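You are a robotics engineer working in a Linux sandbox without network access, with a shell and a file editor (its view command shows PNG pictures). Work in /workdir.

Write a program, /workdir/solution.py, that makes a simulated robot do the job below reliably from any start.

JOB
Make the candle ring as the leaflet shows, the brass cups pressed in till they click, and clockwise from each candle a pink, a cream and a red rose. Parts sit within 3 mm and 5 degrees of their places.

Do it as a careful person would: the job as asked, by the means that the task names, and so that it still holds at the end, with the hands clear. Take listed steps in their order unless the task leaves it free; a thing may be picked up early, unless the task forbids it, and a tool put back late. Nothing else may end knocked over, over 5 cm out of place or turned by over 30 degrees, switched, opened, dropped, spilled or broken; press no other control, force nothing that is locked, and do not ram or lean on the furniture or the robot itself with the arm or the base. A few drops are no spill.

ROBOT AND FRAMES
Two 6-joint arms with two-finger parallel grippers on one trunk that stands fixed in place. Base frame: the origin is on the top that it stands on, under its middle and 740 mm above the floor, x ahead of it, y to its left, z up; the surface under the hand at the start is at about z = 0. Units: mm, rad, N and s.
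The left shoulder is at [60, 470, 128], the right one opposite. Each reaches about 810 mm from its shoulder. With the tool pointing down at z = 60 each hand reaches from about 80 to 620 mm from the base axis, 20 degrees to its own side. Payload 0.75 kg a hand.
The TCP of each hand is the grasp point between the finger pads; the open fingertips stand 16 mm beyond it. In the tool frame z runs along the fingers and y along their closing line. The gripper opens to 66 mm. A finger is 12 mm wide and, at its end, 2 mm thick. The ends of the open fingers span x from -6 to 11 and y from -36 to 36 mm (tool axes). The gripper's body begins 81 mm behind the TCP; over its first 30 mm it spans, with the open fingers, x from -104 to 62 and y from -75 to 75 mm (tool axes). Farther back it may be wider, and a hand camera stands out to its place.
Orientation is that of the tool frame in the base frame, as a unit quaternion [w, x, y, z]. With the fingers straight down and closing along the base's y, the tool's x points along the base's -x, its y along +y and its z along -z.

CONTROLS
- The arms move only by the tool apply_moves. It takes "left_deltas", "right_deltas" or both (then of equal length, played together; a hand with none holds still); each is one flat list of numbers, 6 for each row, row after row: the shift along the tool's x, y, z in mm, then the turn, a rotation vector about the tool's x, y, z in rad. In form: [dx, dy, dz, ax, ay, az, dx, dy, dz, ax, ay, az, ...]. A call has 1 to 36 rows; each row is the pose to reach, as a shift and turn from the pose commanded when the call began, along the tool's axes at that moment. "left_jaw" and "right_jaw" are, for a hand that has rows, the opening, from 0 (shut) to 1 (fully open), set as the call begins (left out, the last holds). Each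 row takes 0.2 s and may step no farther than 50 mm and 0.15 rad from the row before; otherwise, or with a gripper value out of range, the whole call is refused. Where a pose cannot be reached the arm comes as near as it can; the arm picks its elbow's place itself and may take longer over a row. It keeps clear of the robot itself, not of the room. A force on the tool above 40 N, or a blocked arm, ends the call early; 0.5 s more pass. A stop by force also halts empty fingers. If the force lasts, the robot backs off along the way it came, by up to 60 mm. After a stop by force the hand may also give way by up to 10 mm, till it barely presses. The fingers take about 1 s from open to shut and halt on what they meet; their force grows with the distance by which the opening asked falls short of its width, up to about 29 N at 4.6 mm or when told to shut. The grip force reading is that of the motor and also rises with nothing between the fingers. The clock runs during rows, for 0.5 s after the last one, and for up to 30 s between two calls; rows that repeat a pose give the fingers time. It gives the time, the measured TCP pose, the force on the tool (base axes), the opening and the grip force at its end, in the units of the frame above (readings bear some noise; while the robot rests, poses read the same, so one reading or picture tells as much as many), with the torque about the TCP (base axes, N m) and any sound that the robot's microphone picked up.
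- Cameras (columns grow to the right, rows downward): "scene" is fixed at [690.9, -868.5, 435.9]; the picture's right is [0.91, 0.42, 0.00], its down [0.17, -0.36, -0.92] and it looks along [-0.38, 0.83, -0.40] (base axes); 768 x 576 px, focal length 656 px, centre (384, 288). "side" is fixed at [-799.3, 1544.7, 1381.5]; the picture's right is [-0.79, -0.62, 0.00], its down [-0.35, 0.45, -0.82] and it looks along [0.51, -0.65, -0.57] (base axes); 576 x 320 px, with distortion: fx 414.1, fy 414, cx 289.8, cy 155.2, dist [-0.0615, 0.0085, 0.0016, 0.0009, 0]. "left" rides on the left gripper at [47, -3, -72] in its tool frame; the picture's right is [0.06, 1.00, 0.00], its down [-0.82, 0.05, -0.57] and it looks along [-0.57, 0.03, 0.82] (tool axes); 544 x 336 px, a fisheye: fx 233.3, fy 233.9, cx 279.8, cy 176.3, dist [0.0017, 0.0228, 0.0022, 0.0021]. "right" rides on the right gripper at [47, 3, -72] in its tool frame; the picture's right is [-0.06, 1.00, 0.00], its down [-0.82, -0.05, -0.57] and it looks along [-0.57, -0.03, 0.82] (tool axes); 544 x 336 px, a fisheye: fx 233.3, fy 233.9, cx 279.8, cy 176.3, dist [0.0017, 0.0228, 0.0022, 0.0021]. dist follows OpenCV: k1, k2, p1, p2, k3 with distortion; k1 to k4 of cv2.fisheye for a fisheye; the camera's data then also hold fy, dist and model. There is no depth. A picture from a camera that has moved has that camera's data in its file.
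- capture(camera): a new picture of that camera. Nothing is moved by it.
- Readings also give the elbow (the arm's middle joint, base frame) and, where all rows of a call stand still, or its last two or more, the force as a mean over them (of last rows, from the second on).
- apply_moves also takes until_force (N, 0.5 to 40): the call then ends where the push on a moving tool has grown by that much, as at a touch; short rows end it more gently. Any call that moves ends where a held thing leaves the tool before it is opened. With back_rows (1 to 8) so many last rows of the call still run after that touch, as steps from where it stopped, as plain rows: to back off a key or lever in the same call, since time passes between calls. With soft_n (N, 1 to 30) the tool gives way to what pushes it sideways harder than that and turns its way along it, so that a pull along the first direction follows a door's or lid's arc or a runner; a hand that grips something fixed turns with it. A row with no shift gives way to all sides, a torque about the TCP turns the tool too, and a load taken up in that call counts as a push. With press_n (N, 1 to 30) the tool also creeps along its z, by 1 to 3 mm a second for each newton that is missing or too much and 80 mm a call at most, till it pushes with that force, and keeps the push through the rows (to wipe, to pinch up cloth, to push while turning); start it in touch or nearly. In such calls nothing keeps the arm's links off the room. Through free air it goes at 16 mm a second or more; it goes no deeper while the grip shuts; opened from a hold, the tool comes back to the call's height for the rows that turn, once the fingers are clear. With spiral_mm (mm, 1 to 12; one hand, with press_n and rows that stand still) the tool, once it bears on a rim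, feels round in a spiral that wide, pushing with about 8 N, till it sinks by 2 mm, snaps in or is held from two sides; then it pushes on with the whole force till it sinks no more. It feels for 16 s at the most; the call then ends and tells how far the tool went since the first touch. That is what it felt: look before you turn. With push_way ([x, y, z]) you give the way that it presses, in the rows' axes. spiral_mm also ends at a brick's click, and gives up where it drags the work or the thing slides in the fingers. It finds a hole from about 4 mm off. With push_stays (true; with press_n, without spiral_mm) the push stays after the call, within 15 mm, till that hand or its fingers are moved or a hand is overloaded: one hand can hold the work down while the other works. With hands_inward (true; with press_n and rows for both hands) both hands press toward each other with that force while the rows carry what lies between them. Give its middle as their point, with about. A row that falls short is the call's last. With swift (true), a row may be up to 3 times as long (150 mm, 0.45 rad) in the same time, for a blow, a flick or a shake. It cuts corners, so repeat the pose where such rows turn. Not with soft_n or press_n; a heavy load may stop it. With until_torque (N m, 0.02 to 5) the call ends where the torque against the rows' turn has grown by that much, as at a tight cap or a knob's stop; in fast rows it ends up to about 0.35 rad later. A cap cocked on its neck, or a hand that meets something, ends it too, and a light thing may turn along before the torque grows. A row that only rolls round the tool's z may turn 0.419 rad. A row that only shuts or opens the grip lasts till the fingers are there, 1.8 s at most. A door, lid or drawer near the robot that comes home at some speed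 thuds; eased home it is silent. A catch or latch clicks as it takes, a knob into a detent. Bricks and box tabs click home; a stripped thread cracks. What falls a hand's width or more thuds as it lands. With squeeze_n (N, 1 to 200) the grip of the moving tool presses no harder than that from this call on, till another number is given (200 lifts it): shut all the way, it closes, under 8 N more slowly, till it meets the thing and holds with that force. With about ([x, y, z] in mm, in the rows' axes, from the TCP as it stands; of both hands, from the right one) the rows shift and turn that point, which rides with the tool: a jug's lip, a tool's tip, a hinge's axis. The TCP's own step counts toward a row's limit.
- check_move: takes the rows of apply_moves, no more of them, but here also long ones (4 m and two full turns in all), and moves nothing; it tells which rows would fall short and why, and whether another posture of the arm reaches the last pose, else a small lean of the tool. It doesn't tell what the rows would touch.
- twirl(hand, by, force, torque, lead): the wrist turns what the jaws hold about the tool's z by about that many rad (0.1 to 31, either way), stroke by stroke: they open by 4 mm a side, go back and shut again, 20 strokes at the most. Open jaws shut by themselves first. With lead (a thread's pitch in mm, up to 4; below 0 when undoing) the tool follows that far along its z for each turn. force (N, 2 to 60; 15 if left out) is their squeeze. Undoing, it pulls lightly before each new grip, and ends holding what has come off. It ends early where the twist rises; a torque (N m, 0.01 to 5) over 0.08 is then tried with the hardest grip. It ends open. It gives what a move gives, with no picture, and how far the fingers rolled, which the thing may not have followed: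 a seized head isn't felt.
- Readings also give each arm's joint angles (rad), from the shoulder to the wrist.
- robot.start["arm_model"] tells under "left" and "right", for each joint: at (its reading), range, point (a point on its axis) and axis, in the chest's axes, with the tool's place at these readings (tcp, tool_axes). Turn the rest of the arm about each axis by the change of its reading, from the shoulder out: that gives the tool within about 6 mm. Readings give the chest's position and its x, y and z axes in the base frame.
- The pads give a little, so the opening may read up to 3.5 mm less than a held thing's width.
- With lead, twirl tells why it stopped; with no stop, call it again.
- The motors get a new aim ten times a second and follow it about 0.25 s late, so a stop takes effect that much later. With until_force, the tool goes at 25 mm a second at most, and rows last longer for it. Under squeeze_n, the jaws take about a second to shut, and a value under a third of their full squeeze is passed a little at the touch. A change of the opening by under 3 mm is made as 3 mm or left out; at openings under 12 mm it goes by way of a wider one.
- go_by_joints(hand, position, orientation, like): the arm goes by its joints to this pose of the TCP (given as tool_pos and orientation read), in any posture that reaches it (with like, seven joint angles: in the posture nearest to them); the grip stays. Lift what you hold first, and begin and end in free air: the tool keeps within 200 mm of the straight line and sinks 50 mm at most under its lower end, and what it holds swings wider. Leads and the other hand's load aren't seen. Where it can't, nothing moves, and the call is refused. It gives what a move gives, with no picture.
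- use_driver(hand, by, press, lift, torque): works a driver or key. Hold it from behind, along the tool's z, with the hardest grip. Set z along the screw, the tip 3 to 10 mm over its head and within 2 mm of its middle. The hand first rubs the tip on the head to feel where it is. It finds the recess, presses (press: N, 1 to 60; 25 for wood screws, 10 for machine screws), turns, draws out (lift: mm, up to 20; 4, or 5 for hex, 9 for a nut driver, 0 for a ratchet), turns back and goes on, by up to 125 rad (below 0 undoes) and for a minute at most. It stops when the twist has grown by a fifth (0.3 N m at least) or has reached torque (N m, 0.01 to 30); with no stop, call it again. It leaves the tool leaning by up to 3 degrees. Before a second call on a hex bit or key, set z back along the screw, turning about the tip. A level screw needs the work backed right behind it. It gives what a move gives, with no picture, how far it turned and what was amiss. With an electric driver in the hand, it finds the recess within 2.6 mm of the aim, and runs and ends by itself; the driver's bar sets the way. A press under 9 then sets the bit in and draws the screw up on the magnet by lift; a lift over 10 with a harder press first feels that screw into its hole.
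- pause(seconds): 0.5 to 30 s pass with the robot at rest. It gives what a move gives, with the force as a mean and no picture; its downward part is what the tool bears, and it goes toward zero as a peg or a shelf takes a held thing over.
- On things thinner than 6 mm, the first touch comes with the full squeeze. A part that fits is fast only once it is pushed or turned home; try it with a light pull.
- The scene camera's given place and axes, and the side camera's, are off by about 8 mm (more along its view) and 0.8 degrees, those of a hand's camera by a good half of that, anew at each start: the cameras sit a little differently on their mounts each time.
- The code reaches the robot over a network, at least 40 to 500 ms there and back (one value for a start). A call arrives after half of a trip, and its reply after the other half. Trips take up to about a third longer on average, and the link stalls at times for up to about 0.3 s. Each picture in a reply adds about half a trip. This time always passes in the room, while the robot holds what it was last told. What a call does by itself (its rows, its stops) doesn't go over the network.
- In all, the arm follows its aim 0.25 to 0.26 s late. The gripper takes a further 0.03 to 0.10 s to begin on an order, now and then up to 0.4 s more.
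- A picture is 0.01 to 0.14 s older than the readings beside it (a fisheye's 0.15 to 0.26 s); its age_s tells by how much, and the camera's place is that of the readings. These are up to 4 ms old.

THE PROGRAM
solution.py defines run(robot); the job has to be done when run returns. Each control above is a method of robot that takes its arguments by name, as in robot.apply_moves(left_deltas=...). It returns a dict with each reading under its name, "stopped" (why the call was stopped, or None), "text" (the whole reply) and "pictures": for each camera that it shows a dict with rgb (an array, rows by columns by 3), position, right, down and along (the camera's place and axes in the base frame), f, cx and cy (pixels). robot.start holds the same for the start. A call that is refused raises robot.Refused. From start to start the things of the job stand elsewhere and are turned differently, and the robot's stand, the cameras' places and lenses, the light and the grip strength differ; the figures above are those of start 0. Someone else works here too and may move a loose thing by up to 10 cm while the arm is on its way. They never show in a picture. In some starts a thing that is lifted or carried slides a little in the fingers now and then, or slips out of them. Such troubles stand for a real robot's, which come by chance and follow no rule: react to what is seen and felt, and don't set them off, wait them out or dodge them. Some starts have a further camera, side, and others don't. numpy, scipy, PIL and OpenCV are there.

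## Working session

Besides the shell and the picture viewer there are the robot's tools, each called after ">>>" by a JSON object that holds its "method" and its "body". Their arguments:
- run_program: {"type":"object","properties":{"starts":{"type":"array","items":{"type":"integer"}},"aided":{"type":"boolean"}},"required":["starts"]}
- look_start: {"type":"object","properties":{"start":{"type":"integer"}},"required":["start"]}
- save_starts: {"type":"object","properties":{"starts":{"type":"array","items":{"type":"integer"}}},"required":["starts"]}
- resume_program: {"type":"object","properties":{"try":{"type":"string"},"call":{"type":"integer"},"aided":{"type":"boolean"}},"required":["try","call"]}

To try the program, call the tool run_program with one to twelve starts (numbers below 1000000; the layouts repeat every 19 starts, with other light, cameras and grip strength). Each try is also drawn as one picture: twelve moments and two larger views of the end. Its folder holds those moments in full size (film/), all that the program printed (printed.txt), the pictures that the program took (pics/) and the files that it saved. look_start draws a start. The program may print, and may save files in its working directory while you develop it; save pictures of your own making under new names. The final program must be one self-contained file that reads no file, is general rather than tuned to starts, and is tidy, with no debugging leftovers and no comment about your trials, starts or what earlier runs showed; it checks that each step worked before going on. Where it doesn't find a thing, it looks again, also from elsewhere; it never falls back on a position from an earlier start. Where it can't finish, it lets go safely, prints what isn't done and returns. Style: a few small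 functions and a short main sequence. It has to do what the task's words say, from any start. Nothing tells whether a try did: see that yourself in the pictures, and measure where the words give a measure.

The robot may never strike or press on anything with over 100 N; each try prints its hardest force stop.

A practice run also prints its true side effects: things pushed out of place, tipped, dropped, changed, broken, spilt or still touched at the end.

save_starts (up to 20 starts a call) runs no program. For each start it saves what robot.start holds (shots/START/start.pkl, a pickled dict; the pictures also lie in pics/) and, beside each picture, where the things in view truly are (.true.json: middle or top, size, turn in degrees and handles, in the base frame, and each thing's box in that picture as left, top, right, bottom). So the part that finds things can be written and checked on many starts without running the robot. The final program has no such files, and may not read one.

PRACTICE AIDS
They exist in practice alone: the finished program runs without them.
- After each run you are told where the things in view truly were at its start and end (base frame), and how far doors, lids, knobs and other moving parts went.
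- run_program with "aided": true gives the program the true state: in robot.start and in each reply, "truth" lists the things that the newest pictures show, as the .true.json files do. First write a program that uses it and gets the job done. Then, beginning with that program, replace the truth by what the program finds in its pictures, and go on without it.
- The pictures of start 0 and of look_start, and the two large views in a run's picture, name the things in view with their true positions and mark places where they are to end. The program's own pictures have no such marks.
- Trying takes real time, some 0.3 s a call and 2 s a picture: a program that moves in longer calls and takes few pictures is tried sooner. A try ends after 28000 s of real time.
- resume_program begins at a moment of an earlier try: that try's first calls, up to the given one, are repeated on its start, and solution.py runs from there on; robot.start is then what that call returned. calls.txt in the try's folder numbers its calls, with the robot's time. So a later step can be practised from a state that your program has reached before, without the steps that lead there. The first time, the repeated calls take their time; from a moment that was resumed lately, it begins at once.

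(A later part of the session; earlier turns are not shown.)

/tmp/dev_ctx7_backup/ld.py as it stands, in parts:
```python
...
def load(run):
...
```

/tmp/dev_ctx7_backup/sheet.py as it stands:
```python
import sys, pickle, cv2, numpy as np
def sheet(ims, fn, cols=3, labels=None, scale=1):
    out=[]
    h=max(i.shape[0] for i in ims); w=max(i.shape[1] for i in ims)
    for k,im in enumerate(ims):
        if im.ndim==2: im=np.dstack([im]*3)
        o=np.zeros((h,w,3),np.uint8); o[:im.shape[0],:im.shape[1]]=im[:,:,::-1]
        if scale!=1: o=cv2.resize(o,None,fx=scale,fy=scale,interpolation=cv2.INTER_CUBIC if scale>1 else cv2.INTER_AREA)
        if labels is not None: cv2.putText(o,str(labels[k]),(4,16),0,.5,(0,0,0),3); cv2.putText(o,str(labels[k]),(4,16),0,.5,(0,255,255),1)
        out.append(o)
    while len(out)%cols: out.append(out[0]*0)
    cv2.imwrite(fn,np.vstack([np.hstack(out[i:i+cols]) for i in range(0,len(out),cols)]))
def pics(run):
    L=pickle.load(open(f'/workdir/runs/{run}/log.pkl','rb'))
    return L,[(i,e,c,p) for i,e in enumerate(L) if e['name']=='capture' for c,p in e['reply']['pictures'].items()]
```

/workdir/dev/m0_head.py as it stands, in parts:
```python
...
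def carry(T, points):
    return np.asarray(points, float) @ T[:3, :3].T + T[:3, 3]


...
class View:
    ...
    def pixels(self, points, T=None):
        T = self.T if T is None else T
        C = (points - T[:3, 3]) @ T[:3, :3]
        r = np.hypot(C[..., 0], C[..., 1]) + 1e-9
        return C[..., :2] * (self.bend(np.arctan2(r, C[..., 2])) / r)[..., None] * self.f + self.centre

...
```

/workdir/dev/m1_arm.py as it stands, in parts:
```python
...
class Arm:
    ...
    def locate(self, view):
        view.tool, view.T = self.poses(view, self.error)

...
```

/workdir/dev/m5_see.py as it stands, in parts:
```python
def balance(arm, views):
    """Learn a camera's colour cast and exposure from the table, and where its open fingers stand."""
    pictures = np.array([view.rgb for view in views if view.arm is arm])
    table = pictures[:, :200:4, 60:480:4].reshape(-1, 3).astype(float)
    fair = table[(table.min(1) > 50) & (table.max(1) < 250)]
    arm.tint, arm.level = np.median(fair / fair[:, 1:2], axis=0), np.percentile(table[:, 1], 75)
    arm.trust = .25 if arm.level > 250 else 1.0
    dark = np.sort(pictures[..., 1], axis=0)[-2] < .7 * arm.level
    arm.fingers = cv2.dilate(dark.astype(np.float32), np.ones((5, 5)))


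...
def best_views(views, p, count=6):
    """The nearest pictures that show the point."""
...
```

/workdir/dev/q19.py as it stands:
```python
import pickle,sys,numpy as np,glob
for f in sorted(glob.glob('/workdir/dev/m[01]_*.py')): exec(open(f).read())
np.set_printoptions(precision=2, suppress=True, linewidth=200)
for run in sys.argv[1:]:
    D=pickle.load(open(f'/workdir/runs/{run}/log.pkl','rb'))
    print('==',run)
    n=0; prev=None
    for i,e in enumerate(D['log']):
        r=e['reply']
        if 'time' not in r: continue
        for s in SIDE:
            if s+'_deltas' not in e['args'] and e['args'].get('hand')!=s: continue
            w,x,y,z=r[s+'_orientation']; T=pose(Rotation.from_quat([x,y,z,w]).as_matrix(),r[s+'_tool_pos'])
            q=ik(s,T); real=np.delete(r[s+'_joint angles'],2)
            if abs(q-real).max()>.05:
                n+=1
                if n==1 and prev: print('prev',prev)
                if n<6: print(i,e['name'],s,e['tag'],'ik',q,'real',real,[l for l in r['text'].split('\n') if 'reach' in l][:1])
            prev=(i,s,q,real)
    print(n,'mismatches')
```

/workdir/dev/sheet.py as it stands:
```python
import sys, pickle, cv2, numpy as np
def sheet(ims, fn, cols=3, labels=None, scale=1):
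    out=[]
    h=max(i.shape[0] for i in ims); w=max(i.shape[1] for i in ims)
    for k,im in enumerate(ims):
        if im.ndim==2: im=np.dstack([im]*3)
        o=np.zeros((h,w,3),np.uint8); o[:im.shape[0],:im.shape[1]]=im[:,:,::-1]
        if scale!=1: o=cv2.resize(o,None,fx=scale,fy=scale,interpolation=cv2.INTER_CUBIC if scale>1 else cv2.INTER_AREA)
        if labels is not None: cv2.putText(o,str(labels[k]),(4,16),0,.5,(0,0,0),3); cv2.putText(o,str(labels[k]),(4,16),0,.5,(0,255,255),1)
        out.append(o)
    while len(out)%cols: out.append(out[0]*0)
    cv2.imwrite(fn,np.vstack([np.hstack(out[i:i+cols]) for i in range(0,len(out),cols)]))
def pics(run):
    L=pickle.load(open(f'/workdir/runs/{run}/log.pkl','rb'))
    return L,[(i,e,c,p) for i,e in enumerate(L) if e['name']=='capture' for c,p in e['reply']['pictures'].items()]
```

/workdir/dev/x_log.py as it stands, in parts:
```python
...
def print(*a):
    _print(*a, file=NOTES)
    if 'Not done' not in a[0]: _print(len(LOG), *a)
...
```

>>> {"method": "run_program", "body": {"starts": [19,20,22,27,28,30,31,35,36,37], "aided": true}}

```text
start 19: the program ran to its end; ended at 614 s after 342 calls; force stops 0; side effects: none; picture: runs/026_start19/film.png
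truly, at the start (base frame, mm): moss ring middle [355.0, -5.0, 18.0], turned -90.0 degrees; leaf collar middle [138.0, -146.0, 8.0], turned -147.0 degrees; candle middle [405.0, -202.0, 61.0], turned -93.0 degrees; leaf collar middle [180.0, -266.0, 8.0], turned 177.0 degrees; candle middle [401.0, -270.0, 61.0], turned -93.0 degrees; leaf collar middle [368.0, -453.0, 8.0], turned 136.0 degrees; candle middle [397.0, -338.0, 61.0], turned -93.0 degrees; rose head middle [151.0, 22.0, 22.0], turned -173.0 degrees; rose head middle [382.0, 452.0, 21.0], turned 74.0 degrees; rose head middle [430.0, 193.0, 47.0], turned -39.0 degrees; rose head middle [103.0, 130.0, 22.0], turned -104.0 degrees; rose head middle [352.0, 474.0, 21.0], turned -66.0 degrees; rose head middle [337.0, 338.0, 47.0], turned -95.0 degrees; rose head middle [449.0, 353.0, 22.0], turned 35.0 degrees; rose head middle [334.0, 192.0, 47.0], turned 47.0 degrees; rose head middle [131.0, 273.0, 22.0], turned 78.0 degrees
truly, at the end (base frame, mm): moss ring middle [355.0, -5.0, 18.0], turned -90.0 degrees; leaf collar middle [240.0, -117.0, 10.0], turned -131.0 degrees; candle middle [341.0, -109.0, 91.0], turned -25.0 degrees; leaf collar middle [221.0, -226.0, 8.0], turned 175.0 degrees; candle middle [292.0, -119.0, 18.0], turned -79.0 degrees; leaf collar middle [368.0, -453.0, 8.0], turned 136.0 degrees; candle middle [460.0, -143.0, 10.0], turned 116.0 degrees; rose head middle [151.0, 22.0, 22.0], turned -173.0 degrees; rose head middle [382.0, 452.0, 21.0], turned 74.0 degrees; rose head middle [430.0, 193.0, 47.0], turned -39.0 degrees; rose head middle [103.0, 130.0, 22.0], turned -104.0 degrees; rose head middle [352.0, 474.0, 21.0], turned -66.0 degrees; rose head middle [337.0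, 338.0, 47.0], turned -95.0 degrees; rose head middle [449.0, 353.0, 22.0], turned 35.0 degrees; rose head middle [334.0, 192.0, 47.0], turned 47.0 degrees; rose head middle [131.0, 273.0, 22.0], turned 78.0 degrees
217 Trouble a collar is not where it was
placed 0

start 20: the program ran to its end; ended at 644 s after 354 calls; force stops 0; side effects: none; picture: runs/026_start20/film.png
truly, at the start (base frame, mm): moss ring middle [379.0, -2.0, 18.0], turned -91.0 degrees; leaf collar middle [261.0, -195.0, 8.0], turned -94.0 degrees; candle middle [417.0, -207.0, 61.0], turned -87.0 degrees; leaf collar middle [159.0, -277.0, 8.0], turned -11.0 degrees; candle middle [421.0, -275.0, 61.0], turned -87.0 degrees; leaf collar middle [447.0, -441.0, 8.0], turned -153.0 degrees; candle middle [424.0, -343.0, 61.0], turned -87.0 degrees; rose head middle [139.0, -79.0, 22.0], turned 59.0 degrees; rose head middle [224.0, 288.0, 27.0], turned -61.0 degrees; rose head middle [333.0, 191.0, 47.0], turned 151.0 degrees; rose head middle [195.0, 62.0, 22.0], turned 69.0 degrees; rose head middle [231.0, 455.0, 22.0], turned -128.0 degrees; rose head middle [96.0, 318.0, 22.0], turned -67.0 degrees; rose head middle [410.0, 340.0, 47.0], turned -24.0 degrees; rose head middle [417.0, 447.0, 22.0], turned -124.0 degrees; rose head middle [480.0, 304.0, 22.0], turned 2.0 degrees
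truly, at the end (base frame, mm): moss ring middle [379.0, -2.0, 18.0], turned -91.0 degrees; leaf collar middle [363.0, -13.0, 8.0], turned -131.0 degrees; candle middle [450.0, -131.0, 55.0], turned 39.0 degrees; leaf collar middle [159.0, -277.0, 8.0], turned -11.0 degrees; candle middle [507.0, -94.0, 10.0], turned 122.0 degrees; leaf collar middle [382.0, -192.0, 38.0], turned 141.0 degrees; candle middle [429.0, -326.0, 61.0], turned -79.0 degrees; rose head middle [139.0, -79.0, 22.0], turned 59.0 degrees; rose head middle [224.0, 288.0, 27.0], turned -61.0 degrees; rose head middle [333.0, 191.0, 47.0], turned 151.0 degrees; rose head middle [195.0, 62.0, 22.0], turned 69.0 degrees; rose head middle [231.0, 455.0, 22.0], turned -128.0 degrees; rose head middle [96.0, 318.0, 22.0], turned -67.0 degrees; rose head middle [410.0, 340.0, 47.0], turned -24.0 degrees; rose head middle [417.0, 447.0, 22.0], turned -124.0 degrees; rose head middle [480.0, 304.0, 22.0], turned 2.0 degrees
placed 0

start 22: the program ran to its end; ended at 762 s after 360 calls; force stops 0; side effects: none; picture: runs/026_start22/film.png
truly, at the start (base frame, mm): moss ring middle [315.0, -49.0, 18.0], turned -92.0 degrees; leaf collar middle [100.0, -230.0, 8.0], turned -43.0 degrees; candle middle [379.0, -257.0, 61.0], turned -90.0 degrees; leaf collar middle [370.0, -507.0, 8.0], turned 151.0 degrees; candle middle [379.0, -325.0, 61.0], turned -90.0 degrees; leaf collar middle [225.0, -509.0, 8.0], turned -171.0 degrees; candle middle [379.0, -393.0, 61.0], turned -90.0 degrees; rose head middle [118.0, 85.0, 22.0], turned -145.0 degrees; rose head middle [212.0, 290.0, 47.0], turned -19.0 degrees; rose head middle [106.0, -93.0, 22.0], turned -177.0 degrees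; rose head middle [0.0, 156.0, 22.0], turned 154.0 degrees; rose head middle [111.0, 338.0, 22.0], turned 93.0 degrees; rose head middle [443.0, 144.0, 22.0], turned -5.0 degrees; rose head middle [410.0, 305.0, 26.0], turned 91.0 degrees; rose head middle [288.0, 395.0, 22.0], turned 151.0 degrees; rose head middle [210.0, 215.0, 47.0], turned 118.0 degrees
truly, at the end (base frame, mm): moss ring middle [315.0, -49.0, 18.0], turned -92.0 degrees; leaf collar middle [332.0, -132.0, 44.0], turned 71.0 degrees; candle middle [379.0, -257.0, 61.0], turned -79.0 degrees; leaf collar middle [387.0, -194.0, 8.0], turned 163.0 degrees; candle middle [379.0, -325.0, 61.0], turned -77.0 degrees; leaf collar middle [225.0, -509.0, 8.0], turned -171.0 degrees; candle middle [13.0, -313.0, 10.0], turned 7.0 degrees; rose head middle [118.0, 85.0, 22.0], turned -145.0 degrees; rose head middle [212.0, 290.0, 47.0], turned -19.0 degrees; rose head middle [106.0, -93.0, 22.0], turned -177.0 degrees; rose head middle [0.0, 156.0, 22.0], turned 154.0 degrees; rose head middle [111.0, 338.0, 22.0], turned 93.0 degrees; rose head middle [443.0, 144.0, 22.0], turned -5.0 degrees; rose head middle [410.0, 305.0, 26.0], turned 91.0 degrees; rose head middle [288.0, 395.0, 22.0], turned 151.0 degrees; rose head middle [210.0, 215.0, 47.0], turned 118.0 degrees
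placed 0

start 27: the program ran to its end; ended at 713 s after 365 calls; force stops 0; side effects: none; picture: runs/026_start27/film.png
truly, at the start (base frame, mm): moss ring middle [377.0, -36.0, 18.0], turned -86.0 degrees; leaf collar middle [246.0, -442.0, 8.0], turned -4.0 degrees; candle middle [429.0, -207.0, 61.0], turned -90.0 degrees; leaf collar middle [282.0, -253.0, 8.0], turned 166.0 degrees; candle middle [429.0, -275.0, 61.0], turned -90.0 degrees; leaf collar middle [159.0, -322.0, 8.0], turned -135.0 degrees; candle middle [429.0, -343.0, 61.0], turned -90.0 degrees; rose head middle [340.0, 424.0, 22.0], turned 98.0 degrees; rose head middle [162.0, 92.0, 15.0], turned -72.0 degrees; rose head middle [274.0, 101.0, 15.0], turned 107.0 degrees; rose head middle [177.0, -2.0, 22.0], turned -60.0 degrees; rose head middle [92.0, 226.0, 21.0], turned 93.0 degrees; rose head middle [490.0, 449.0, 22.0], turned -30.0 degrees; rose head middle [151.0, 261.0, 21.0], turned 92.0 degrees; rose head middle [485.0, 192.0, 22.0], turned 127.0 degrees; rose head middle [114.0, 327.0, 21.0], turned 69.0 degrees
truly, at the end (base frame, mm): moss ring middle [377.0, -36.0, 18.0], turned -86.0 degrees; leaf collar middle [246.0, -442.0, 8.0], turned -4.0 degrees; candle middle [372.0, -49.0, 10.0], turned -6.0 degrees; leaf collar middle [310.0, -101.0, 44.0], turned -80.0 degrees; candle middle [420.0, -139.0, 46.0], turned -94.0 degrees; leaf collar middle [432.0, -94.0, 44.0], turned -16.0 degrees; candle middle [448.0, -181.0, 45.0], turned -170.0 degrees; rose head middle [340.0, 424.0, 22.0], turned 98.0 degrees; rose head middle [162.0, 92.0, 15.0], turned -72.0 degrees; rose head middle [274.0, 101.0, 15.0], turned 107.0 degrees; rose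 head middle [177.0, -2.0, 22.0], turned -60.0 degrees; rose head middle [92.0, 226.0, 21.0], turned 93.0 degrees; rose head middle [490.0, 449.0, 22.0], turned -30.0 degrees; rose head middle [151.0, 261.0, 21.0], turned 92.0 degrees; rose head middle [485.0, 192.0, 22.0], turned 127.0 degrees; rose head middle [114.0, 327.0, 21.0], turned 69.0 degrees
215 Trouble refused: row 1 steps farther than a row can; nothing moved
placed 0

start 28: the program ran to its end; ended at 622 s after 344 calls; force stops 0; side effects: none; picture: runs/026_start28/film.png
truly, at the start (base frame, mm): moss ring middle [355.0, -5.0, 18.0], turned -90.0 degrees; leaf collar middle [234.0, -199.0, 8.0], turned -80.0 degrees; candle middle [429.0, -207.0, 61.0], turned -90.0 degrees; leaf collar middle [115.0, -37.0, 8.0], turned 28.0 degrees; candle middle [429.0, -275.0, 61.0], turned -90.0 degrees; leaf collar middle [224.0, -379.0, 8.0], turned -44.0 degrees; candle middle [429.0, -343.0, 61.0], turned -90.0 degrees; rose head middle [337.0, 265.0, 47.0], turned -90.0 degrees; rose head middle [202.0, 453.0, 22.0], turned 0.0 degrees; rose head middle [119.0, 160.0, 22.0], turned 50.0 degrees; rose head middle [287.0, 476.0, 22.0], turned -17.0 degrees; rose head middle [488.0, 383.0, 22.0], turned -2.0 degrees; rose head middle [354.0, 436.0, 21.0], turned -118.0 degrees; rose head middle [476.0, 269.0, 24.0], turned 96.0 degrees; rose head middle [386.0, 155.0, 27.0], turned 39.0 degrees; rose head middle [137.0, 274.0, 22.0], turned 89.0 degrees
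truly, at the end (base frame, mm): moss ring middle [355.0, -5.0, 18.0], turned -90.0 degrees; leaf collar middle [220.0, -199.0, 8.0], turned -90.0 degrees; candle middle [273.0, -77.0, 91.0], turned 6.0 degrees; leaf collar middle [115.0, -37.0, 8.0], turned 28.0 degrees; candle middle [264.0, -192.0, 10.0], turned 5.0 degrees; leaf collar middle [451.0, -124.0, 8.0], turned -84.0 degrees; candle middle [203.0, -140.0, 10.0], turned -56.0 degrees; rose head middle [337.0, 265.0, 47.0], turned -90.0 degrees; rose head middle [202.0, 453.0, 22.0], turned 0.0 degrees; rose head middle [119.0, 160.0, 22.0], turned 50.0 degrees; rose head middle [287.0, 476.0, 22.0], turned -17.0 degrees; rose head middle [488.0, 383.0, 22.0], turned -2.0 degrees; rose head middle [354.0, 436.0, 21.0], turned -118.0 degrees; rose head middle [476.0, 269.0, 24.0], turned 96.0 degrees; rose head middle [386.0, 155.0, 27.0], turned 39.0 degrees; rose head middle [137.0, 274.0, 22.0], turned 89.0 degrees
219 Trouble a collar is not where it was
placed 0

start 30: the program ran to its end; ended at 755 s after 348 calls; force stops 0; side effects: none; picture: runs/026_start30/film.png
truly, at the start (base frame, mm): moss ring middle [355.0, -55.0, 18.0], turned -90.0 degrees; leaf collar middle [167.0, -171.0, 8.0], turned 101.0 degrees; candle middle [390.0, -275.0, 61.0], turned -107.0 degrees; leaf collar middle [415.0, -540.0, 8.0], turned -98.0 degrees; candle middle [370.0, -340.0, 61.0], turned -107.0 degrees; leaf collar middle [142.0, -332.0, 8.0], turned 155.0 degrees; candle middle [350.0, -405.0, 61.0], turned -107.0 degrees; rose head middle [495.0, 343.0, 22.0], turned 19.0 degrees; rose head middle [224.0, 290.0, 27.0], turned -74.0 degrees; rose head middle [459.0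, 55.0, 15.0], turned 53.0 degrees; rose head middle [286.0, 407.0, 22.0], turned -127.0 degrees; rose head middle [461.0, 242.0, 22.0], turned 179.0 degrees; rose head middle [228.0, 110.0, 15.0], turned 31.0 degrees; rose head middle [394.0, 392.0, 22.0], turned -18.0 degrees; rose head middle [334.0, 142.0, 47.0], turned 47.0 degrees; rose head middle [120.0, 69.0, 22.0], turned 152.0 degrees
truly, at the end (base frame, mm): moss ring middle [355.0, -55.0, 18.0], turned -90.0 degrees; leaf collar middle [183.0, -197.0, 8.0], turned 119.0 degrees; candle middle [258.0, -232.0, 10.0], turned -46.0 degrees; leaf collar middle [231.0, -170.0, 9.0], turned -170.0 degrees; candle middle [373.0, -288.0, 40.0], turned 176.0 degrees; leaf collar middle [142.0, -332.0, 8.0], turned 155.0 degrees; candle middle [286.0, -266.0, 10.0], turned -17.0 degrees; rose head middle [495.0, 343.0, 22.0], turned 19.0 degrees; rose head middle [224.0, 290.0, 27.0], turned -74.0 degrees; rose head middle [459.0, 55.0, 15.0], turned 53.0 degrees; rose head middle [286.0, 407.0, 22.0], turned -127.0 degrees; rose head middle [461.0, 242.0, 22.0], turned 179.0 degrees; rose head middle [228.0, 110.0, 15.0], turned 31.0 degrees; rose head middle [394.0, 392.0, 22.0], turned -18.0 degrees; rose head middle [334.0, 142.0, 47.0], turned 47.0 degrees; rose head middle [120.0, 69.0, 22.0], turned 152.0 degrees
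223 Trouble a collar is not where it was
placed 0

start 31: the program ran to its end; ended at 799 s after 357 calls; force stops 0; side effects: none; picture: runs/026_start31/film.png
truly, at the start (base frame, mm): moss ring middle [346.0, -28.0, 18.0], turned -87.0 degrees; leaf collar middle [133.0, -207.0, 8.0], turned -147.0 degrees; candle middle [419.0, -204.0, 61.0], turned -92.0 degrees; leaf collar middle [535.0, -309.0, 8.0], turned -101.0 degrees; candle middle [416.0, -272.0, 61.0], turned -92.0 degrees; leaf collar middle [206.0, -418.0, 8.0], turned -14.0 degrees; candle middle [413.0, -340.0, 61.0], turned -92.0 degrees; rose head middle [216.0, 159.0, 25.0], turned -55.0 degrees; rose head middle [66.0, 231.0, 22.0], turned 148.0 degrees; rose head middle [535.0, -52.0, 22.0], turned 81.0 degrees; rose head middle [283.0, 174.0, 47.0], turned -173.0 degrees; rose head middle [412.0, 263.0, 47.0], turned -164.0 degrees; rose head middle [495.0, 252.0, 22.0], turned 166.0 degrees; rose head middle [354.0, 442.0, 22.0], turned -176.0 degrees; rose head middle [128.0, 51.0, 22.0], turned -166.0 degrees; rose head middle [170.0, 278.0, 22.0], turned -35.0 degrees
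truly, at the end (base frame, mm): moss ring middle [346.0, -28.0, 18.0], turned -87.0 degrees; leaf collar middle [419.0, -146.0, 19.0], turned -152.0 degrees; candle middle [224.0, -195.0, 10.0], turned -32.0 degrees; leaf collar middle [344.0, -26.0, 8.0], turned 25.0 degrees; candle middle [301.0, -124.0, 91.0], turned 134.0 degrees; leaf collar middle [206.0, -418.0, 8.0], turned -14.0 degrees; candle middle [400.0, -330.0, 74.0], turned -95.0 degrees; rose head middle [216.0, 159.0, 25.0], turned -55.0 degrees; rose head middle [66.0, 231.0, 22.0], turned 148.0 degrees; rose head middle [535.0, -52.0, 22.0], turned 81.0 degrees; rose head middle [283.0, 174.0, 47.0], turned -173.0 degrees; rose head middle [412.0, 263.0, 47.0], turned -164.0 degrees; rose head middle [495.0, 252.0, 22.0], turned 166.0 degrees; rose head middle [354.0, 442.0, 22.0], turned -176.0 degrees; rose head middle [128.0, 51.0, 22.0], turned -166.0 degrees; rose head middle [170.0, 278.0, 22.0], turned -35.0 degrees
placed 0

start 35: the program ran to its end; ended at 729 s after 338 calls; force stops 0; side effects: none; picture: runs/026_start35/film.png
truly, at the start (base frame, mm): moss ring middle [305.0, -55.0, 18.0], turned -90.0 degrees; leaf collar middle [86.0, -105.0, 8.0], turned -3.0 degrees; candle middle [379.0, -257.0, 61.0], turned -90.0 degrees; leaf collar middle [219.0, -314.0, 8.0], turned -77.0 degrees; candle middle [379.0, -325.0, 61.0], turned -90.0 degrees; leaf collar middle [82.0, -325.0, 8.0], turned 159.0 degrees; candle middle [379.0, -393.0, 61.0], turned -90.0 degrees; rose head middle [26.0, 135.0, 22.0], turned 159.0 degrees; rose head middle [121.0, 11.0, 22.0], turned -103.0 degrees; rose head middle [445.0, 150.0, 22.0], turned -177.0 degrees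; rose head middle [387.0, 154.0, 33.0], turned -61.0 degrees; rose head middle [96.0, 301.0, 22.0], turned -173.0 degrees; rose head middle [285.0, 383.0, 22.0], turned -56.0 degrees; rose head middle [434.0, 282.0, 21.0], turned -21.0 degrees; rose head middle [284.0, 142.0, 47.0], turned 47.0 degrees; rose head middle [210.0, 215.0, 47.0], turned 118.0 degrees
truly, at the end (base frame, mm): moss ring middle [305.0, -55.0, 18.0], turned -90.0 degrees; leaf collar middle [71.0, -100.0, 8.0], turned 12.0 degrees; candle middle [558.0, -96.0, 10.0], turned -141.0 degrees; leaf collar middle [217.0, -373.0, 8.0], turned -71.0 degrees; candle middle [229.0, -265.0, 10.0], turned -41.0 degrees; leaf collar middle [82.0, -325.0, 8.0], turned 159.0 degrees; candle middle [293.0, -211.0, 55.0], turned -122.0 degrees; rose head middle [26.0, 135.0, 22.0], turned 159.0 degrees; rose head middle [121.0, 11.0, 22.0], turned -103.0 degrees; rose head middle [445.0, 150.0, 22.0], turned -177.0 degrees; rose head middle [387.0, 154.0, 33.0], turned -61.0 degrees; rose head middle [96.0, 301.0, 22.0], turned -173.0 degrees; rose head middle [285.0, 383.0, 22.0], turned -56.0 degrees; rose head middle [434.0, 282.0, 21.0], turned -21.0 degrees; rose head middle [284.0, 142.0, 47.0], turned 47.0 degrees; rose head middle [210.0, 215.0, 47.0], turned 118.0 degrees
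183 Trouble a collar is not where it was
213 Trouble a collar is not where it was
placed 0

start 36: the program ran to its end; ended at 747 s after 352 calls; force stops 0; side effects: none; picture: runs/026_start36/film.png
truly, at the start (base frame, mm): moss ring middle [305.0, -55.0, 18.0], turned -90.0 degrees; leaf collar middle [201.0, -489.0, 8.0], turned -87.0 degrees; candle middle [373.0, -243.0, 61.0], turned -89.0 degrees; leaf collar middle [1.0, -216.0, 8.0], turned -152.0 degrees; candle middle [374.0, -311.0, 61.0], turned -89.0 degrees; leaf collar middle [223.0, -369.0, 8.0], turned -167.0 degrees; candle middle [375.0, -379.0, 61.0], turned -89.0 degrees; rose head middle [287.0, 215.0, 47.0], turned -90.0 degrees; rose head middle [440.0, 144.0, 22.0], turned 50.0 degrees; rose head middle [99.0, 103.0, 22.0], turned 176.0 degrees; rose head middle [78.0, -80.0, 22.0], turned 5.0 degrees; rose head middle [431.0, 354.0, 22.0], turned -24.0 degrees; rose head middle [255.0, 401.0, 22.0], turned -173.0 degrees; rose head middle [328.0, 355.0, 22.0], turned -110.0 degrees; rose head middle [145.0, 266.0, 25.0], turned -96.0 degrees; rose head middle [185.0, 340.0, 26.0], turned -177.0 degrees
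truly, at the end (base frame, mm): moss ring middle [305.0, -55.0, 18.0], turned -90.0 degrees; leaf collar middle [201.0, -489.0, 8.0], turned -87.0 degrees; candle middle [268.0, -227.0, 55.0], turned -42.0 degrees; leaf collar middle [480.0, -175.0, 8.0], turned 66.0 degrees; candle middle [253.0, -297.0, 10.0], turned -167.0 degrees; leaf collar middle [278.0, -122.0, 44.0], turned -25.0 degrees; candle middle [382.0, -386.0, 85.0], turned -94.0 degrees; rose head middle [287.0, 215.0, 47.0], turned -90.0 degrees; rose head middle [440.0, 144.0, 22.0], turned 50.0 degrees; rose head middle [99.0, 103.0, 22.0], turned 176.0 degrees; rose head middle [78.0, -80.0, 22.0], turned 5.0 degrees; rose head middle [431.0, 354.0, 22.0], turned -24.0 degrees; rose head middle [255.0, 401.0, 22.0], turned -173.0 degrees; rose head middle [328.0, 355.0, 22.0], turned -110.0 degrees; rose head middle [145.0, 266.0, 25.0], turned -96.0 degrees; rose head middle [185.0, 340.0, 26.0], turned -177.0 degrees
placed 0

start 37: the program ran to its end; ended at 697 s after 355 calls; force stops 0; side effects: none; picture: runs/026_start37/film.png
truly, at the start (base frame, mm): moss ring middle [355.0, 95.0, 18.0], turned -90.0 degrees; leaf collar middle [265.0, -80.0, 8.0], turned -90.0 degrees; candle middle [500.0, -104.0, 61.0], turned -93.0 degrees; leaf collar middle [247.0, -203.0, 8.0], turned -59.0 degrees; candle middle [497.0, -172.0, 61.0], turned -93.0 degrees; leaf collar middle [172.0, -319.0, 8.0], turned -93.0 degrees; candle middle [493.0, -240.0, 61.0], turned -93.0 degrees; rose head middle [460.0, 446.0, 25.0], turned 64.0 degrees; rose head middle [272.0, 561.0, 22.0], turned -170.0 degrees; rose head middle [69.0, 325.0, 22.0], turned -93.0 degrees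; rose head middle [360.0, 255.0, 27.0], turned 38.0 degrees; rose head middle [384.0, 544.0, 22.0], turned 5.0 degrees; rose head middle [307.0, 458.0, 47.0], turned -47.0 degrees; rose head middle [495.0, 207.0, 21.0], turned -22.0 degrees; rose head middle [93.0, 240.0, 22.0], turned 107.0 degrees; rose head middle [168.0, -24.0, 22.0], turned 59.0 degrees
truly, at the end (base frame, mm): moss ring middle [355.0, 95.0, 18.0], turned -90.0 degrees; leaf collar middle [265.0, -80.0, 8.0], turned -90.0 degrees; candle middle [500.0, -105.0, 61.0], turned -83.0 degrees; leaf collar middle [376.0, -93.0, 8.0], turned -148.0 degrees; candle middle [317.0, 1.0, 91.0], turned -87.0 degrees; leaf collar middle [107.0, 82.0, 8.0], turned 88.0 degrees; candle middle [377.0, 4.0, 46.0], turned 46.0 degrees; rose head middle [461.0, 446.0, 25.0], turned 65.0 degrees; rose head middle [272.0, 561.0, 22.0], turned -170.0 degrees; rose head middle [69.0, 325.0, 22.0], turned -93.0 degrees; rose head middle [360.0, 255.0, 27.0], turned 38.0 degrees; rose head middle [384.0, 544.0, 22.0], turned 5.0 degrees; rose head middle [307.0, 458.0, 47.0], turned -47.0 degrees; rose head middle [495.0, 207.0, 21.0], turned -22.0 degrees; rose head middle [93.0, 240.0, 22.0], turned 107.0 degrees; rose head middle [168.0, -24.0, 22.0], turned 59.0 degrees
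191 Trouble the right arm fell short
placed 0
```

```bash
cd /workdir/runs && awk '$1>=195 && $1<=225' 026_start27/notes.txt | cut -c1-330; echo; awk '$1>=170 && $1<=200' 026_start37/notes.txt | cut -c1-330; cd ../dev; python q19.py 026_start27 026_start37 | cut -c1-300
```

```text
196 DROP collar 2 [ 420.78 -133.09  142.68]
205   pick right [ 123.43 -134.52   12.75] room 9.0 gap 44 shown [0.84 0.79] change [ 0.87  0.01 -0.13 -0.   -0.01 -0.01] needed 0.45 aside 0
208     at [-0.23  0.66 -0.19  0.01 -0.    0.  ] room 8.7 gap 44
210     gap 25.7
214 SOUND ['right hand out of reach, approached as far as the arm can: row 36 (row 36: joint 4, 6 at its end (1 is at the shoulder); short by 14.0 mm and 0.122 rad)']
221   put down [  92.93 -109.45   14.85]

170     gap 19.5
173 DROP candle 2 [325.28  -3.45 193.23]
182   pick right [ 175.12 -318.84   10.09] room 9.0 gap 51 shown [0.69 0.33] change [ 0.57 -0.36  3.58 -0.01  0.   -0.  ] needed 0.45 aside 0
185     at [ 0.91  0.41 -0.75  0.    0.    0.  ] room 8.4 gap 51
187     gap 33.5
195   put down [110.7   80.33  11.27]
== 026_start27
0 mismatches
== 026_start37
0 mismatches
```

```bash
cd /workdir/dev && cat > d0.py <<'EOF'
from ld import *
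import time
RUNS=sorted(r for r in os.listdir('/workdir/runs') if r.startswith('026'))
def after(run):
    D=load(run); views=[v for v in D['V'].values() if v.tag=='after']
    for k,a in D['arm'].items(): a.error=D['end']['arms'][k]['error']
    for v in views: v.arm.locate(v)
    T={}
    for e in D['log']:
        if e['tag']=='after':
            for t in e['reply'].get('truth') or []: T[(t['name'],*t['centre'])]=t
    T=list(T.values()); off=np.r_[D['end']['ring'][:2]-[t for t in T if 'ring' in t['name']][0]['centre'][:2],0]
    for t in T: t['p']=t['centre']+off
    return D,views,T
if __name__=='__main__':
    ims=[];lab=[]
    for run in RUNS:
        D,views,T=after(run)
        print(run,[(t['name'][:6],t['centre'],t['tilt']) for t in T if t['name'] in('candle','leaf collar')])
        print('    found',[(n,carry(M,[0,0,-8]).round(),M[2,2].round(1),round(s,2)) for n,M,s in D['end']['loose'] if 'rose' not in n])
        for t in T:
            if t['name']=='candle' and t['centre'][2]!=61:
                for v in best_views(views,t['p'],2):
                    u=v.pixels(t['p']).astype(int); ims.append(np.pad(v.rgb,((200,200),(200,200),(0,0)))[u[1]+130:u[1]+270,u[0]+130:u[0]+270]); lab.append(f"{run[-2:]} z{t['centre'][2]:.0f}")
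    sheet(ims,'/tmp/a.png',10,lab)
EOF
python d0.py | sed 's/array//g;s/np.float64//g;s/np.float32//g' | cut -c1-520
```

```text
026_start19 [('leaf c', [240.0, -117.0, 10.0], 174), ('candle', [341.0, -109.0, 91.0], 0), ('leaf c', [221.0, -226.0, 8.0], 0), ('candle', [292.0, -119.0, 18.0], 81), ('leaf c', [368.0, -453.0, 8.0], 0), ('candle', [460.0, -143.0, 10.0], 90)]
    found [('collar', ([ 221., -227.,    9.]), (-1.0), (1.49)), ('collar', ([ 369., -453.,    8.]), (-1.0), (1.41)), ('cup', ([547., -48.,  13.]), (0.0), (1.31)), ('cup', ([ 185., -357.,   14.]), (0.0), (1.3)), ('collar', ([ 241., -118.,   16.]), (-1.0), (1.07)), ('cup', ([ 406., -200.,   36.]), (-1.0), (1.05)), ('candle', ([ 401., -200.,   14.]), (-1.0), (0.51))]
026_start20 [('leaf c', [363.0, -13.0, 8.0], 0), ('candle', [450.0, -131.0, 55.0], 0), ('leaf c', [159.0, -277.0, 8.0], 0), ('candle', [507.0, -94.0, 10.0], 90), ('leaf c', [382.0, -192.0, 38.0], 0), ('candle', [429.0, -326.0, 61.0], 0)]
    found [('collar', ([366., -16.,   8.]), (-1.0), (1.45)), ('collar', ([ 385., -195.,   38.]), (-1.0), (1.38)), ('cup', ([ 229., -183.,   13.]), (0.0), (1.32)), ('collar', ([ 161., -279.,    9.]), (-1.0), (1.31)), ('cup', ([574., -98.,  13.]), (0.0), (1.28)), ('cup', ([ 579., -219.,   12.]), (0.0), (1.25)), ('candle', ([ 431., -328.,   14.]), (-1.0), (0.78)), ('candle', ([ 410., -199.,   14.]), (-1.0), (0.47)), ('candle', ([ 361., -184.,   14.]), (-1.0), (0.35))]
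026_start22 [('leaf c', [332.0, -132.0, 44.0], 0), ('candle', [379.0, -257.0, 61.0], 0), ('leaf c', [387.0, -194.0, 8.0], 0), ('candle', [379.0, -325.0, 61.0], 0), ('leaf c', [225.0, -509.0, 8.0], 0), ('candle', [13.0, -313.0, 10.0], 90)]
    found [('collar', ([ 225., -510.,    8.]), (-1.0), (1.55)), ('collar', ([ 332., -132.,   44.]), (-1.0), (1.34)), ('cup', ([ 216., -389.,   13.]), (-0.0), (1.3)), ('cup', ([ -36., -182.,   13.]), (-0.2), (1.28)), ('cup', ([ 484., -195.,   13.]), (0.0), (1.27)), ('collar', ([ 387., -193.,    7.]), (-1.0), (1.13)), ('candle', ([ 379., -257.,   14.]), (-1.0), (0.96)), ('candle', ([ 379., -324.,   14.]), (-1.0), (0.83))]
026_start27 [('leaf c', [246.0, -442.0, 8.0], 0), ('candle', [372.0, -49.0, 10.0], 90), ('leaf c', [310.0, -101.0, 44.0], 0), ('candle', [420.0, -139.0, 46.0], 90), ('leaf c', [432.0, -94.0, 44.0], 0), ('candle', [448.0, -181.0, 45.0], 45)]
    found [('collar', ([ 242., -446.,    8.]), (-1.0), (1.51)), ('collar', ([ 307., -104.,   44.]), (-1.0), (1.4)), ('cup', ([  92., -116.,   13.]), (-0.0), (1.35)), ('cup', ([ 513., -385.,   12.]), (-0.1), (1.33)), ('collar', ([429., -97.,  44.]), (-1.0), (1.31)), ('cup', ([ 496., -264.,   12.]), (0.0), (1.24)), ('candle', ([ 443., -180.,   14.]), (-1.0), (0.87))]
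026_start28 [('leaf c', [220.0, -199.0, 8.0], 0), ('candle', [273.0, -77.0, 91.0], 0), ('leaf c', [115.0, -37.0, 8.0], 0), ('candle', [264.0, -192.0, 10.0], 90), ('leaf c', [451.0, -124.0, 8.0], 180), ('candle', [203.0, -140.0, 10.0], 90)]
    found [('collar', ([ 223., -199.,    8.]), (-1.0), (1.41)), ('cup', ([ 348., -433.,   13.]), (0.0), (1.31)), ('cup', ([ 538., -164.,   12.]), (0.0), (1.28)), ('collar', ([118., -37.,   8.]), (-1.0), (1.28)), ('cup', ([ 312., -146.,   12.]), (-0.0), (1.19)), ('collar', ([ 454., -125.,   12.]), (-1.0), (1.11)), ('candle', ([ 457., -180.,   14.]), (-1.0), (0.34))]
026_start30 [('leaf c', [183.0, -197.0, 8.0], 0), ('candle', [258.0, -232.0, 10.0], 90), ('leaf c', [231.0, -170.0, 9.0], 4), ('candle', [373.0, -288.0, 40.0], 90), ('leaf c', [142.0, -332.0, 8.0], 0), ('candle', [286.0, -266.0, 10.0], 90)]
    found [('collar', ([ 146., -328.,    8.]), (-1.0), (1.45)), ('collar', ([ 232., -165.,    9.]), (-1.0), (1.33)), ('cup', ([149., -80.,  13.]), (0.0), (1.3)), ('collar', ([ 185., -193.,    8.]), (-1.0), (1.29)), ('cup', ([ 587., -280.,   12.]), (0.0), (1.28)), ('cup', ([ 327., -233.,   43.]), (0.0), (1.18)), ('candle', ([ 375., -327.,   14.]), (-1.0), (0.95)), ('candle', ([ 376., -299.,   14.]), (-1.0), (0.69)), ('candle', ([ 378., -430.,   14.]), (-1.0), (0.66))]
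026_start31 [('leaf c', [419.0, -146.0, 19.0], 141), ('candle', [224.0, -195.0, 10.0], 90), ('leaf c', [344.0, -26.0, 8.0], 0), ('candle', [301.0, -124.0, 91.0], 0), ('leaf c', [206.0, -418.0, 8.0], 0), ('candle', [400.0, -330.0, 74.0], 19)]
    found [('collar', ([ 210., -415.,    9.]), (-1.0), (1.5)), ('collar', ([347., -23.,   8.]), (-1.0), (1.44)), ('cup', ([ 123., -303.,   14.]), (-0.0), (1.33)), ('cup', ([ 573., -158.,   13.]), (-0.0), (1.28)), ('cup', ([ 110., -139.,   13.]), (-0.0), (1.24)), ('candle', ([ 417., -338.,   14.]), (-1.0), (0.52))]
026_start35 [('leaf c', [71.0, -100.0, 8.0], 0), ('candle', [558.0, -96.0, 10.0], 90), ('leaf c', [217.0, -373.0, 8.0], 0), ('candle', [229.0, -265.0, 10.0], 90), ('leaf c', [82.0, -325.0, 8.0], 0), ('candle', [293.0, -211.0, 55.0], 0)]
    found [('collar', ([ 221., -373.,    8.]), (-1.0), (1.37)), ('cup', ([ 117., -112.,   13.]), (-0.1), (1.28)), ('cup', ([ 522., -217.,   13.]), (0.0), (1.14)), ('collar', ([  85., -326.,    9.]), (-1.0), (1.13)), ('collar', ([  74., -101.,    7.]), (-1.0), (1.12)), ('cup', ([ 558., -223.,   12.]), (-0.0), (1.02)), ('candle', ([ 305., -229.,   14.]), (-1.0), (0.63)), ('candle', ([ 403., -220.,   14.]), (-1.0), (0.49))]
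026_start36 [('leaf c', [201.0, -489.0, 8.0], 0), ('candle', [268.0, -227.0, 55.0], 0), ('leaf c', [480.0, -175.0, 8.0], 180), ('candle', [253.0, -297.0, 10.0], 90), ('leaf c', [278.0, -122.0, 44.0], 0), ('candle', [382.0, -386.0, 85.0], 0)]
    found [('collar', ([ 196., -491.,    8.]), (-1.0), (1.56)), ('collar', ([ 274., -123.,   44.]), (-1.0), (1.46)), ('cup', ([ 448., -371.,   12.]), (0.0), (1.4)), ('collar', ([ 476., -177.,   13.]), (-1.0), (1.31)), ('cup', ([ 527., -172.,   12.]), (-0.0), (1.27)), ('cup', ([ 380., -186.,   13.]), (-0.0), (1.13)), ('candle', ([ 378., -388.,   14.]), (-1.0), (0.85)), ('candle', ([ 269., -409.,   14.]), (-1.0), (0.53))]
026_start37 [('leaf c', [265.0, -80.0, 8.0], 0), ('candle', [500.0, -105.0, 61.0], 0), ('leaf c', [376.0, -93.0, 8.0], 0), ('candle', [317.0, 1.0, 91.0], 0), ('leaf c', [107.0, 82.0, 8.0], 0), ('candle', [377.0, 4.0, 46.0], 90)]
    found [('collar', ([267., -80.,   8.]), (-1.0), (1.43)), ('collar', ([109.,  82.,   8.]), (-1.0), (1.34)), ('cup', ([ 396., -356.,   13.]), (0.0), (1.27)), ('cup', ([571., -13.,  13.]), (-0.0), (1.27)), ('cup', ([ 325., -105.,   13.]), (-0.0), (1.24)), ('collar', ([378., -92.,   7.]), (-1.0), (1.16)), ('candle', ([ 502., -103.,   14.]), (-1.0), (0.81)), ('candle', ([ 517., -266.,   14.]), (-1.0), (0.41)), ('candle', ([ 495., -238.,   14.]), (-1.0), (0.33))]
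```

View /tmp/a.png

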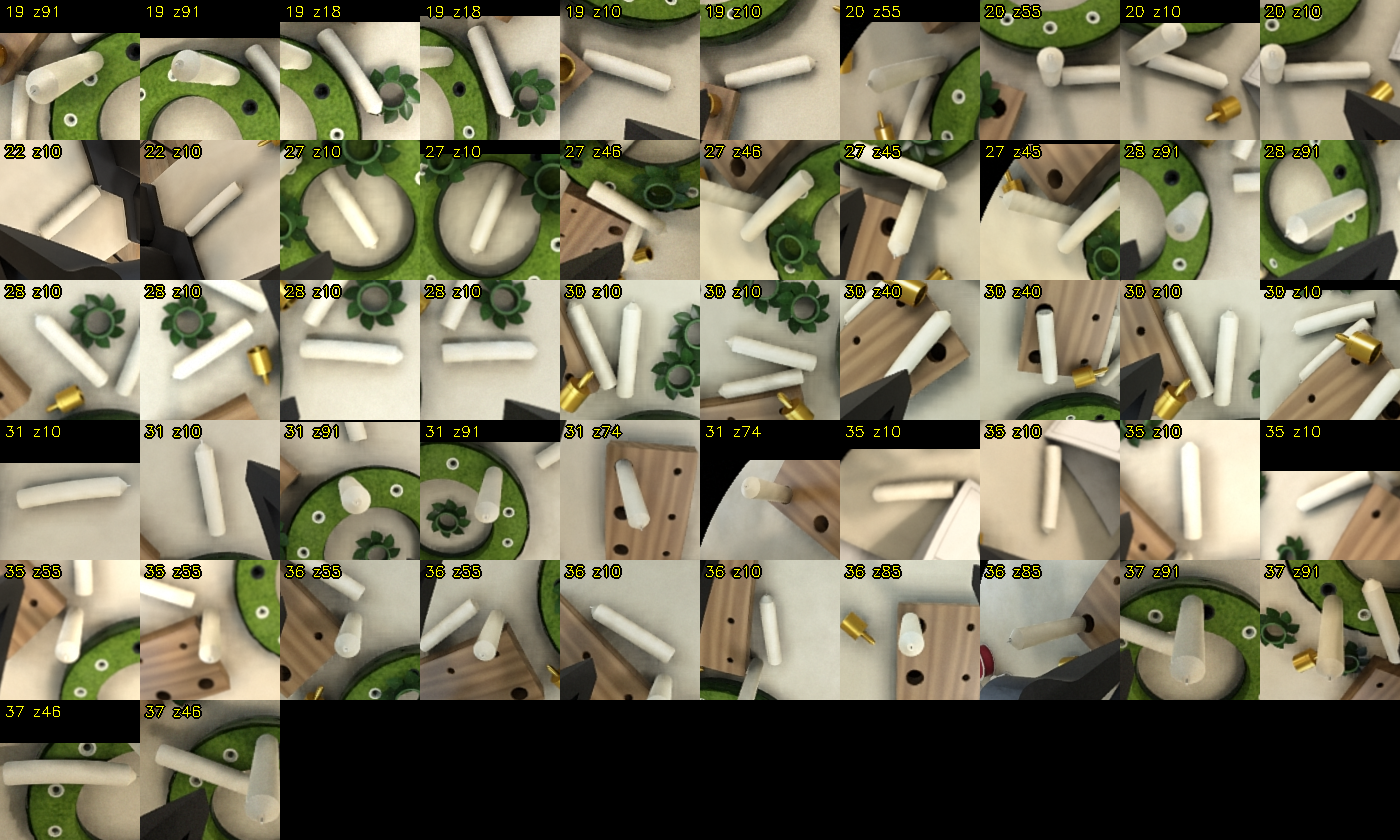

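```bash
cd /workdir/dev; cat mk.sh; wc -l m*.py x_*.py; sh mk.sh; ls -la /workdir/solution.py; ls /workdir/runs | tail -30
```

```text
cd /workdir/dev; cat m0_head.py m1_arm.py m2_ring.py m3_fit.py m3z_kinds.py m4_room.py m5_see.py m6_bench.py m7_work.py m8_main.py x_log.py $1 > ../solution.py; python -m pyflakes ../solution.py 2>/dev/null; python -c "compile(open('../solution.py').read(),'s','exec')"
  208 m0_head.py
  191 m1_arm.py
  109 m2_ring.py
   79 m3_fit.py
   41 m3z_kinds.py
   87 m4_room.py
  164 m5_see.py
  149 m6_bench.py
  318 m7_work.py
   59 m8_main.py
    9 x_col.py
   20 x_drop.py
   42 x_exp.py
   58 x_log.py
   70 x_phys.py
 1604 total
-rw-r--r-- 1 agent agent 72791 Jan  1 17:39 /workdir/solution.py
023_start2
023_start3
024_start10
024_start11
024_start14
024_start16
024_start17
024_start3
024_start5
024_start9
025_start19
025_start20
025_start22
025_start27
025_start28
025_start30
025_start31
025_start35
025_start36
025_start37
026_start19
026_start20
026_start22
026_start27
026_start28
026_start30
026_start31
026_start35
026_start36
026_start37
```

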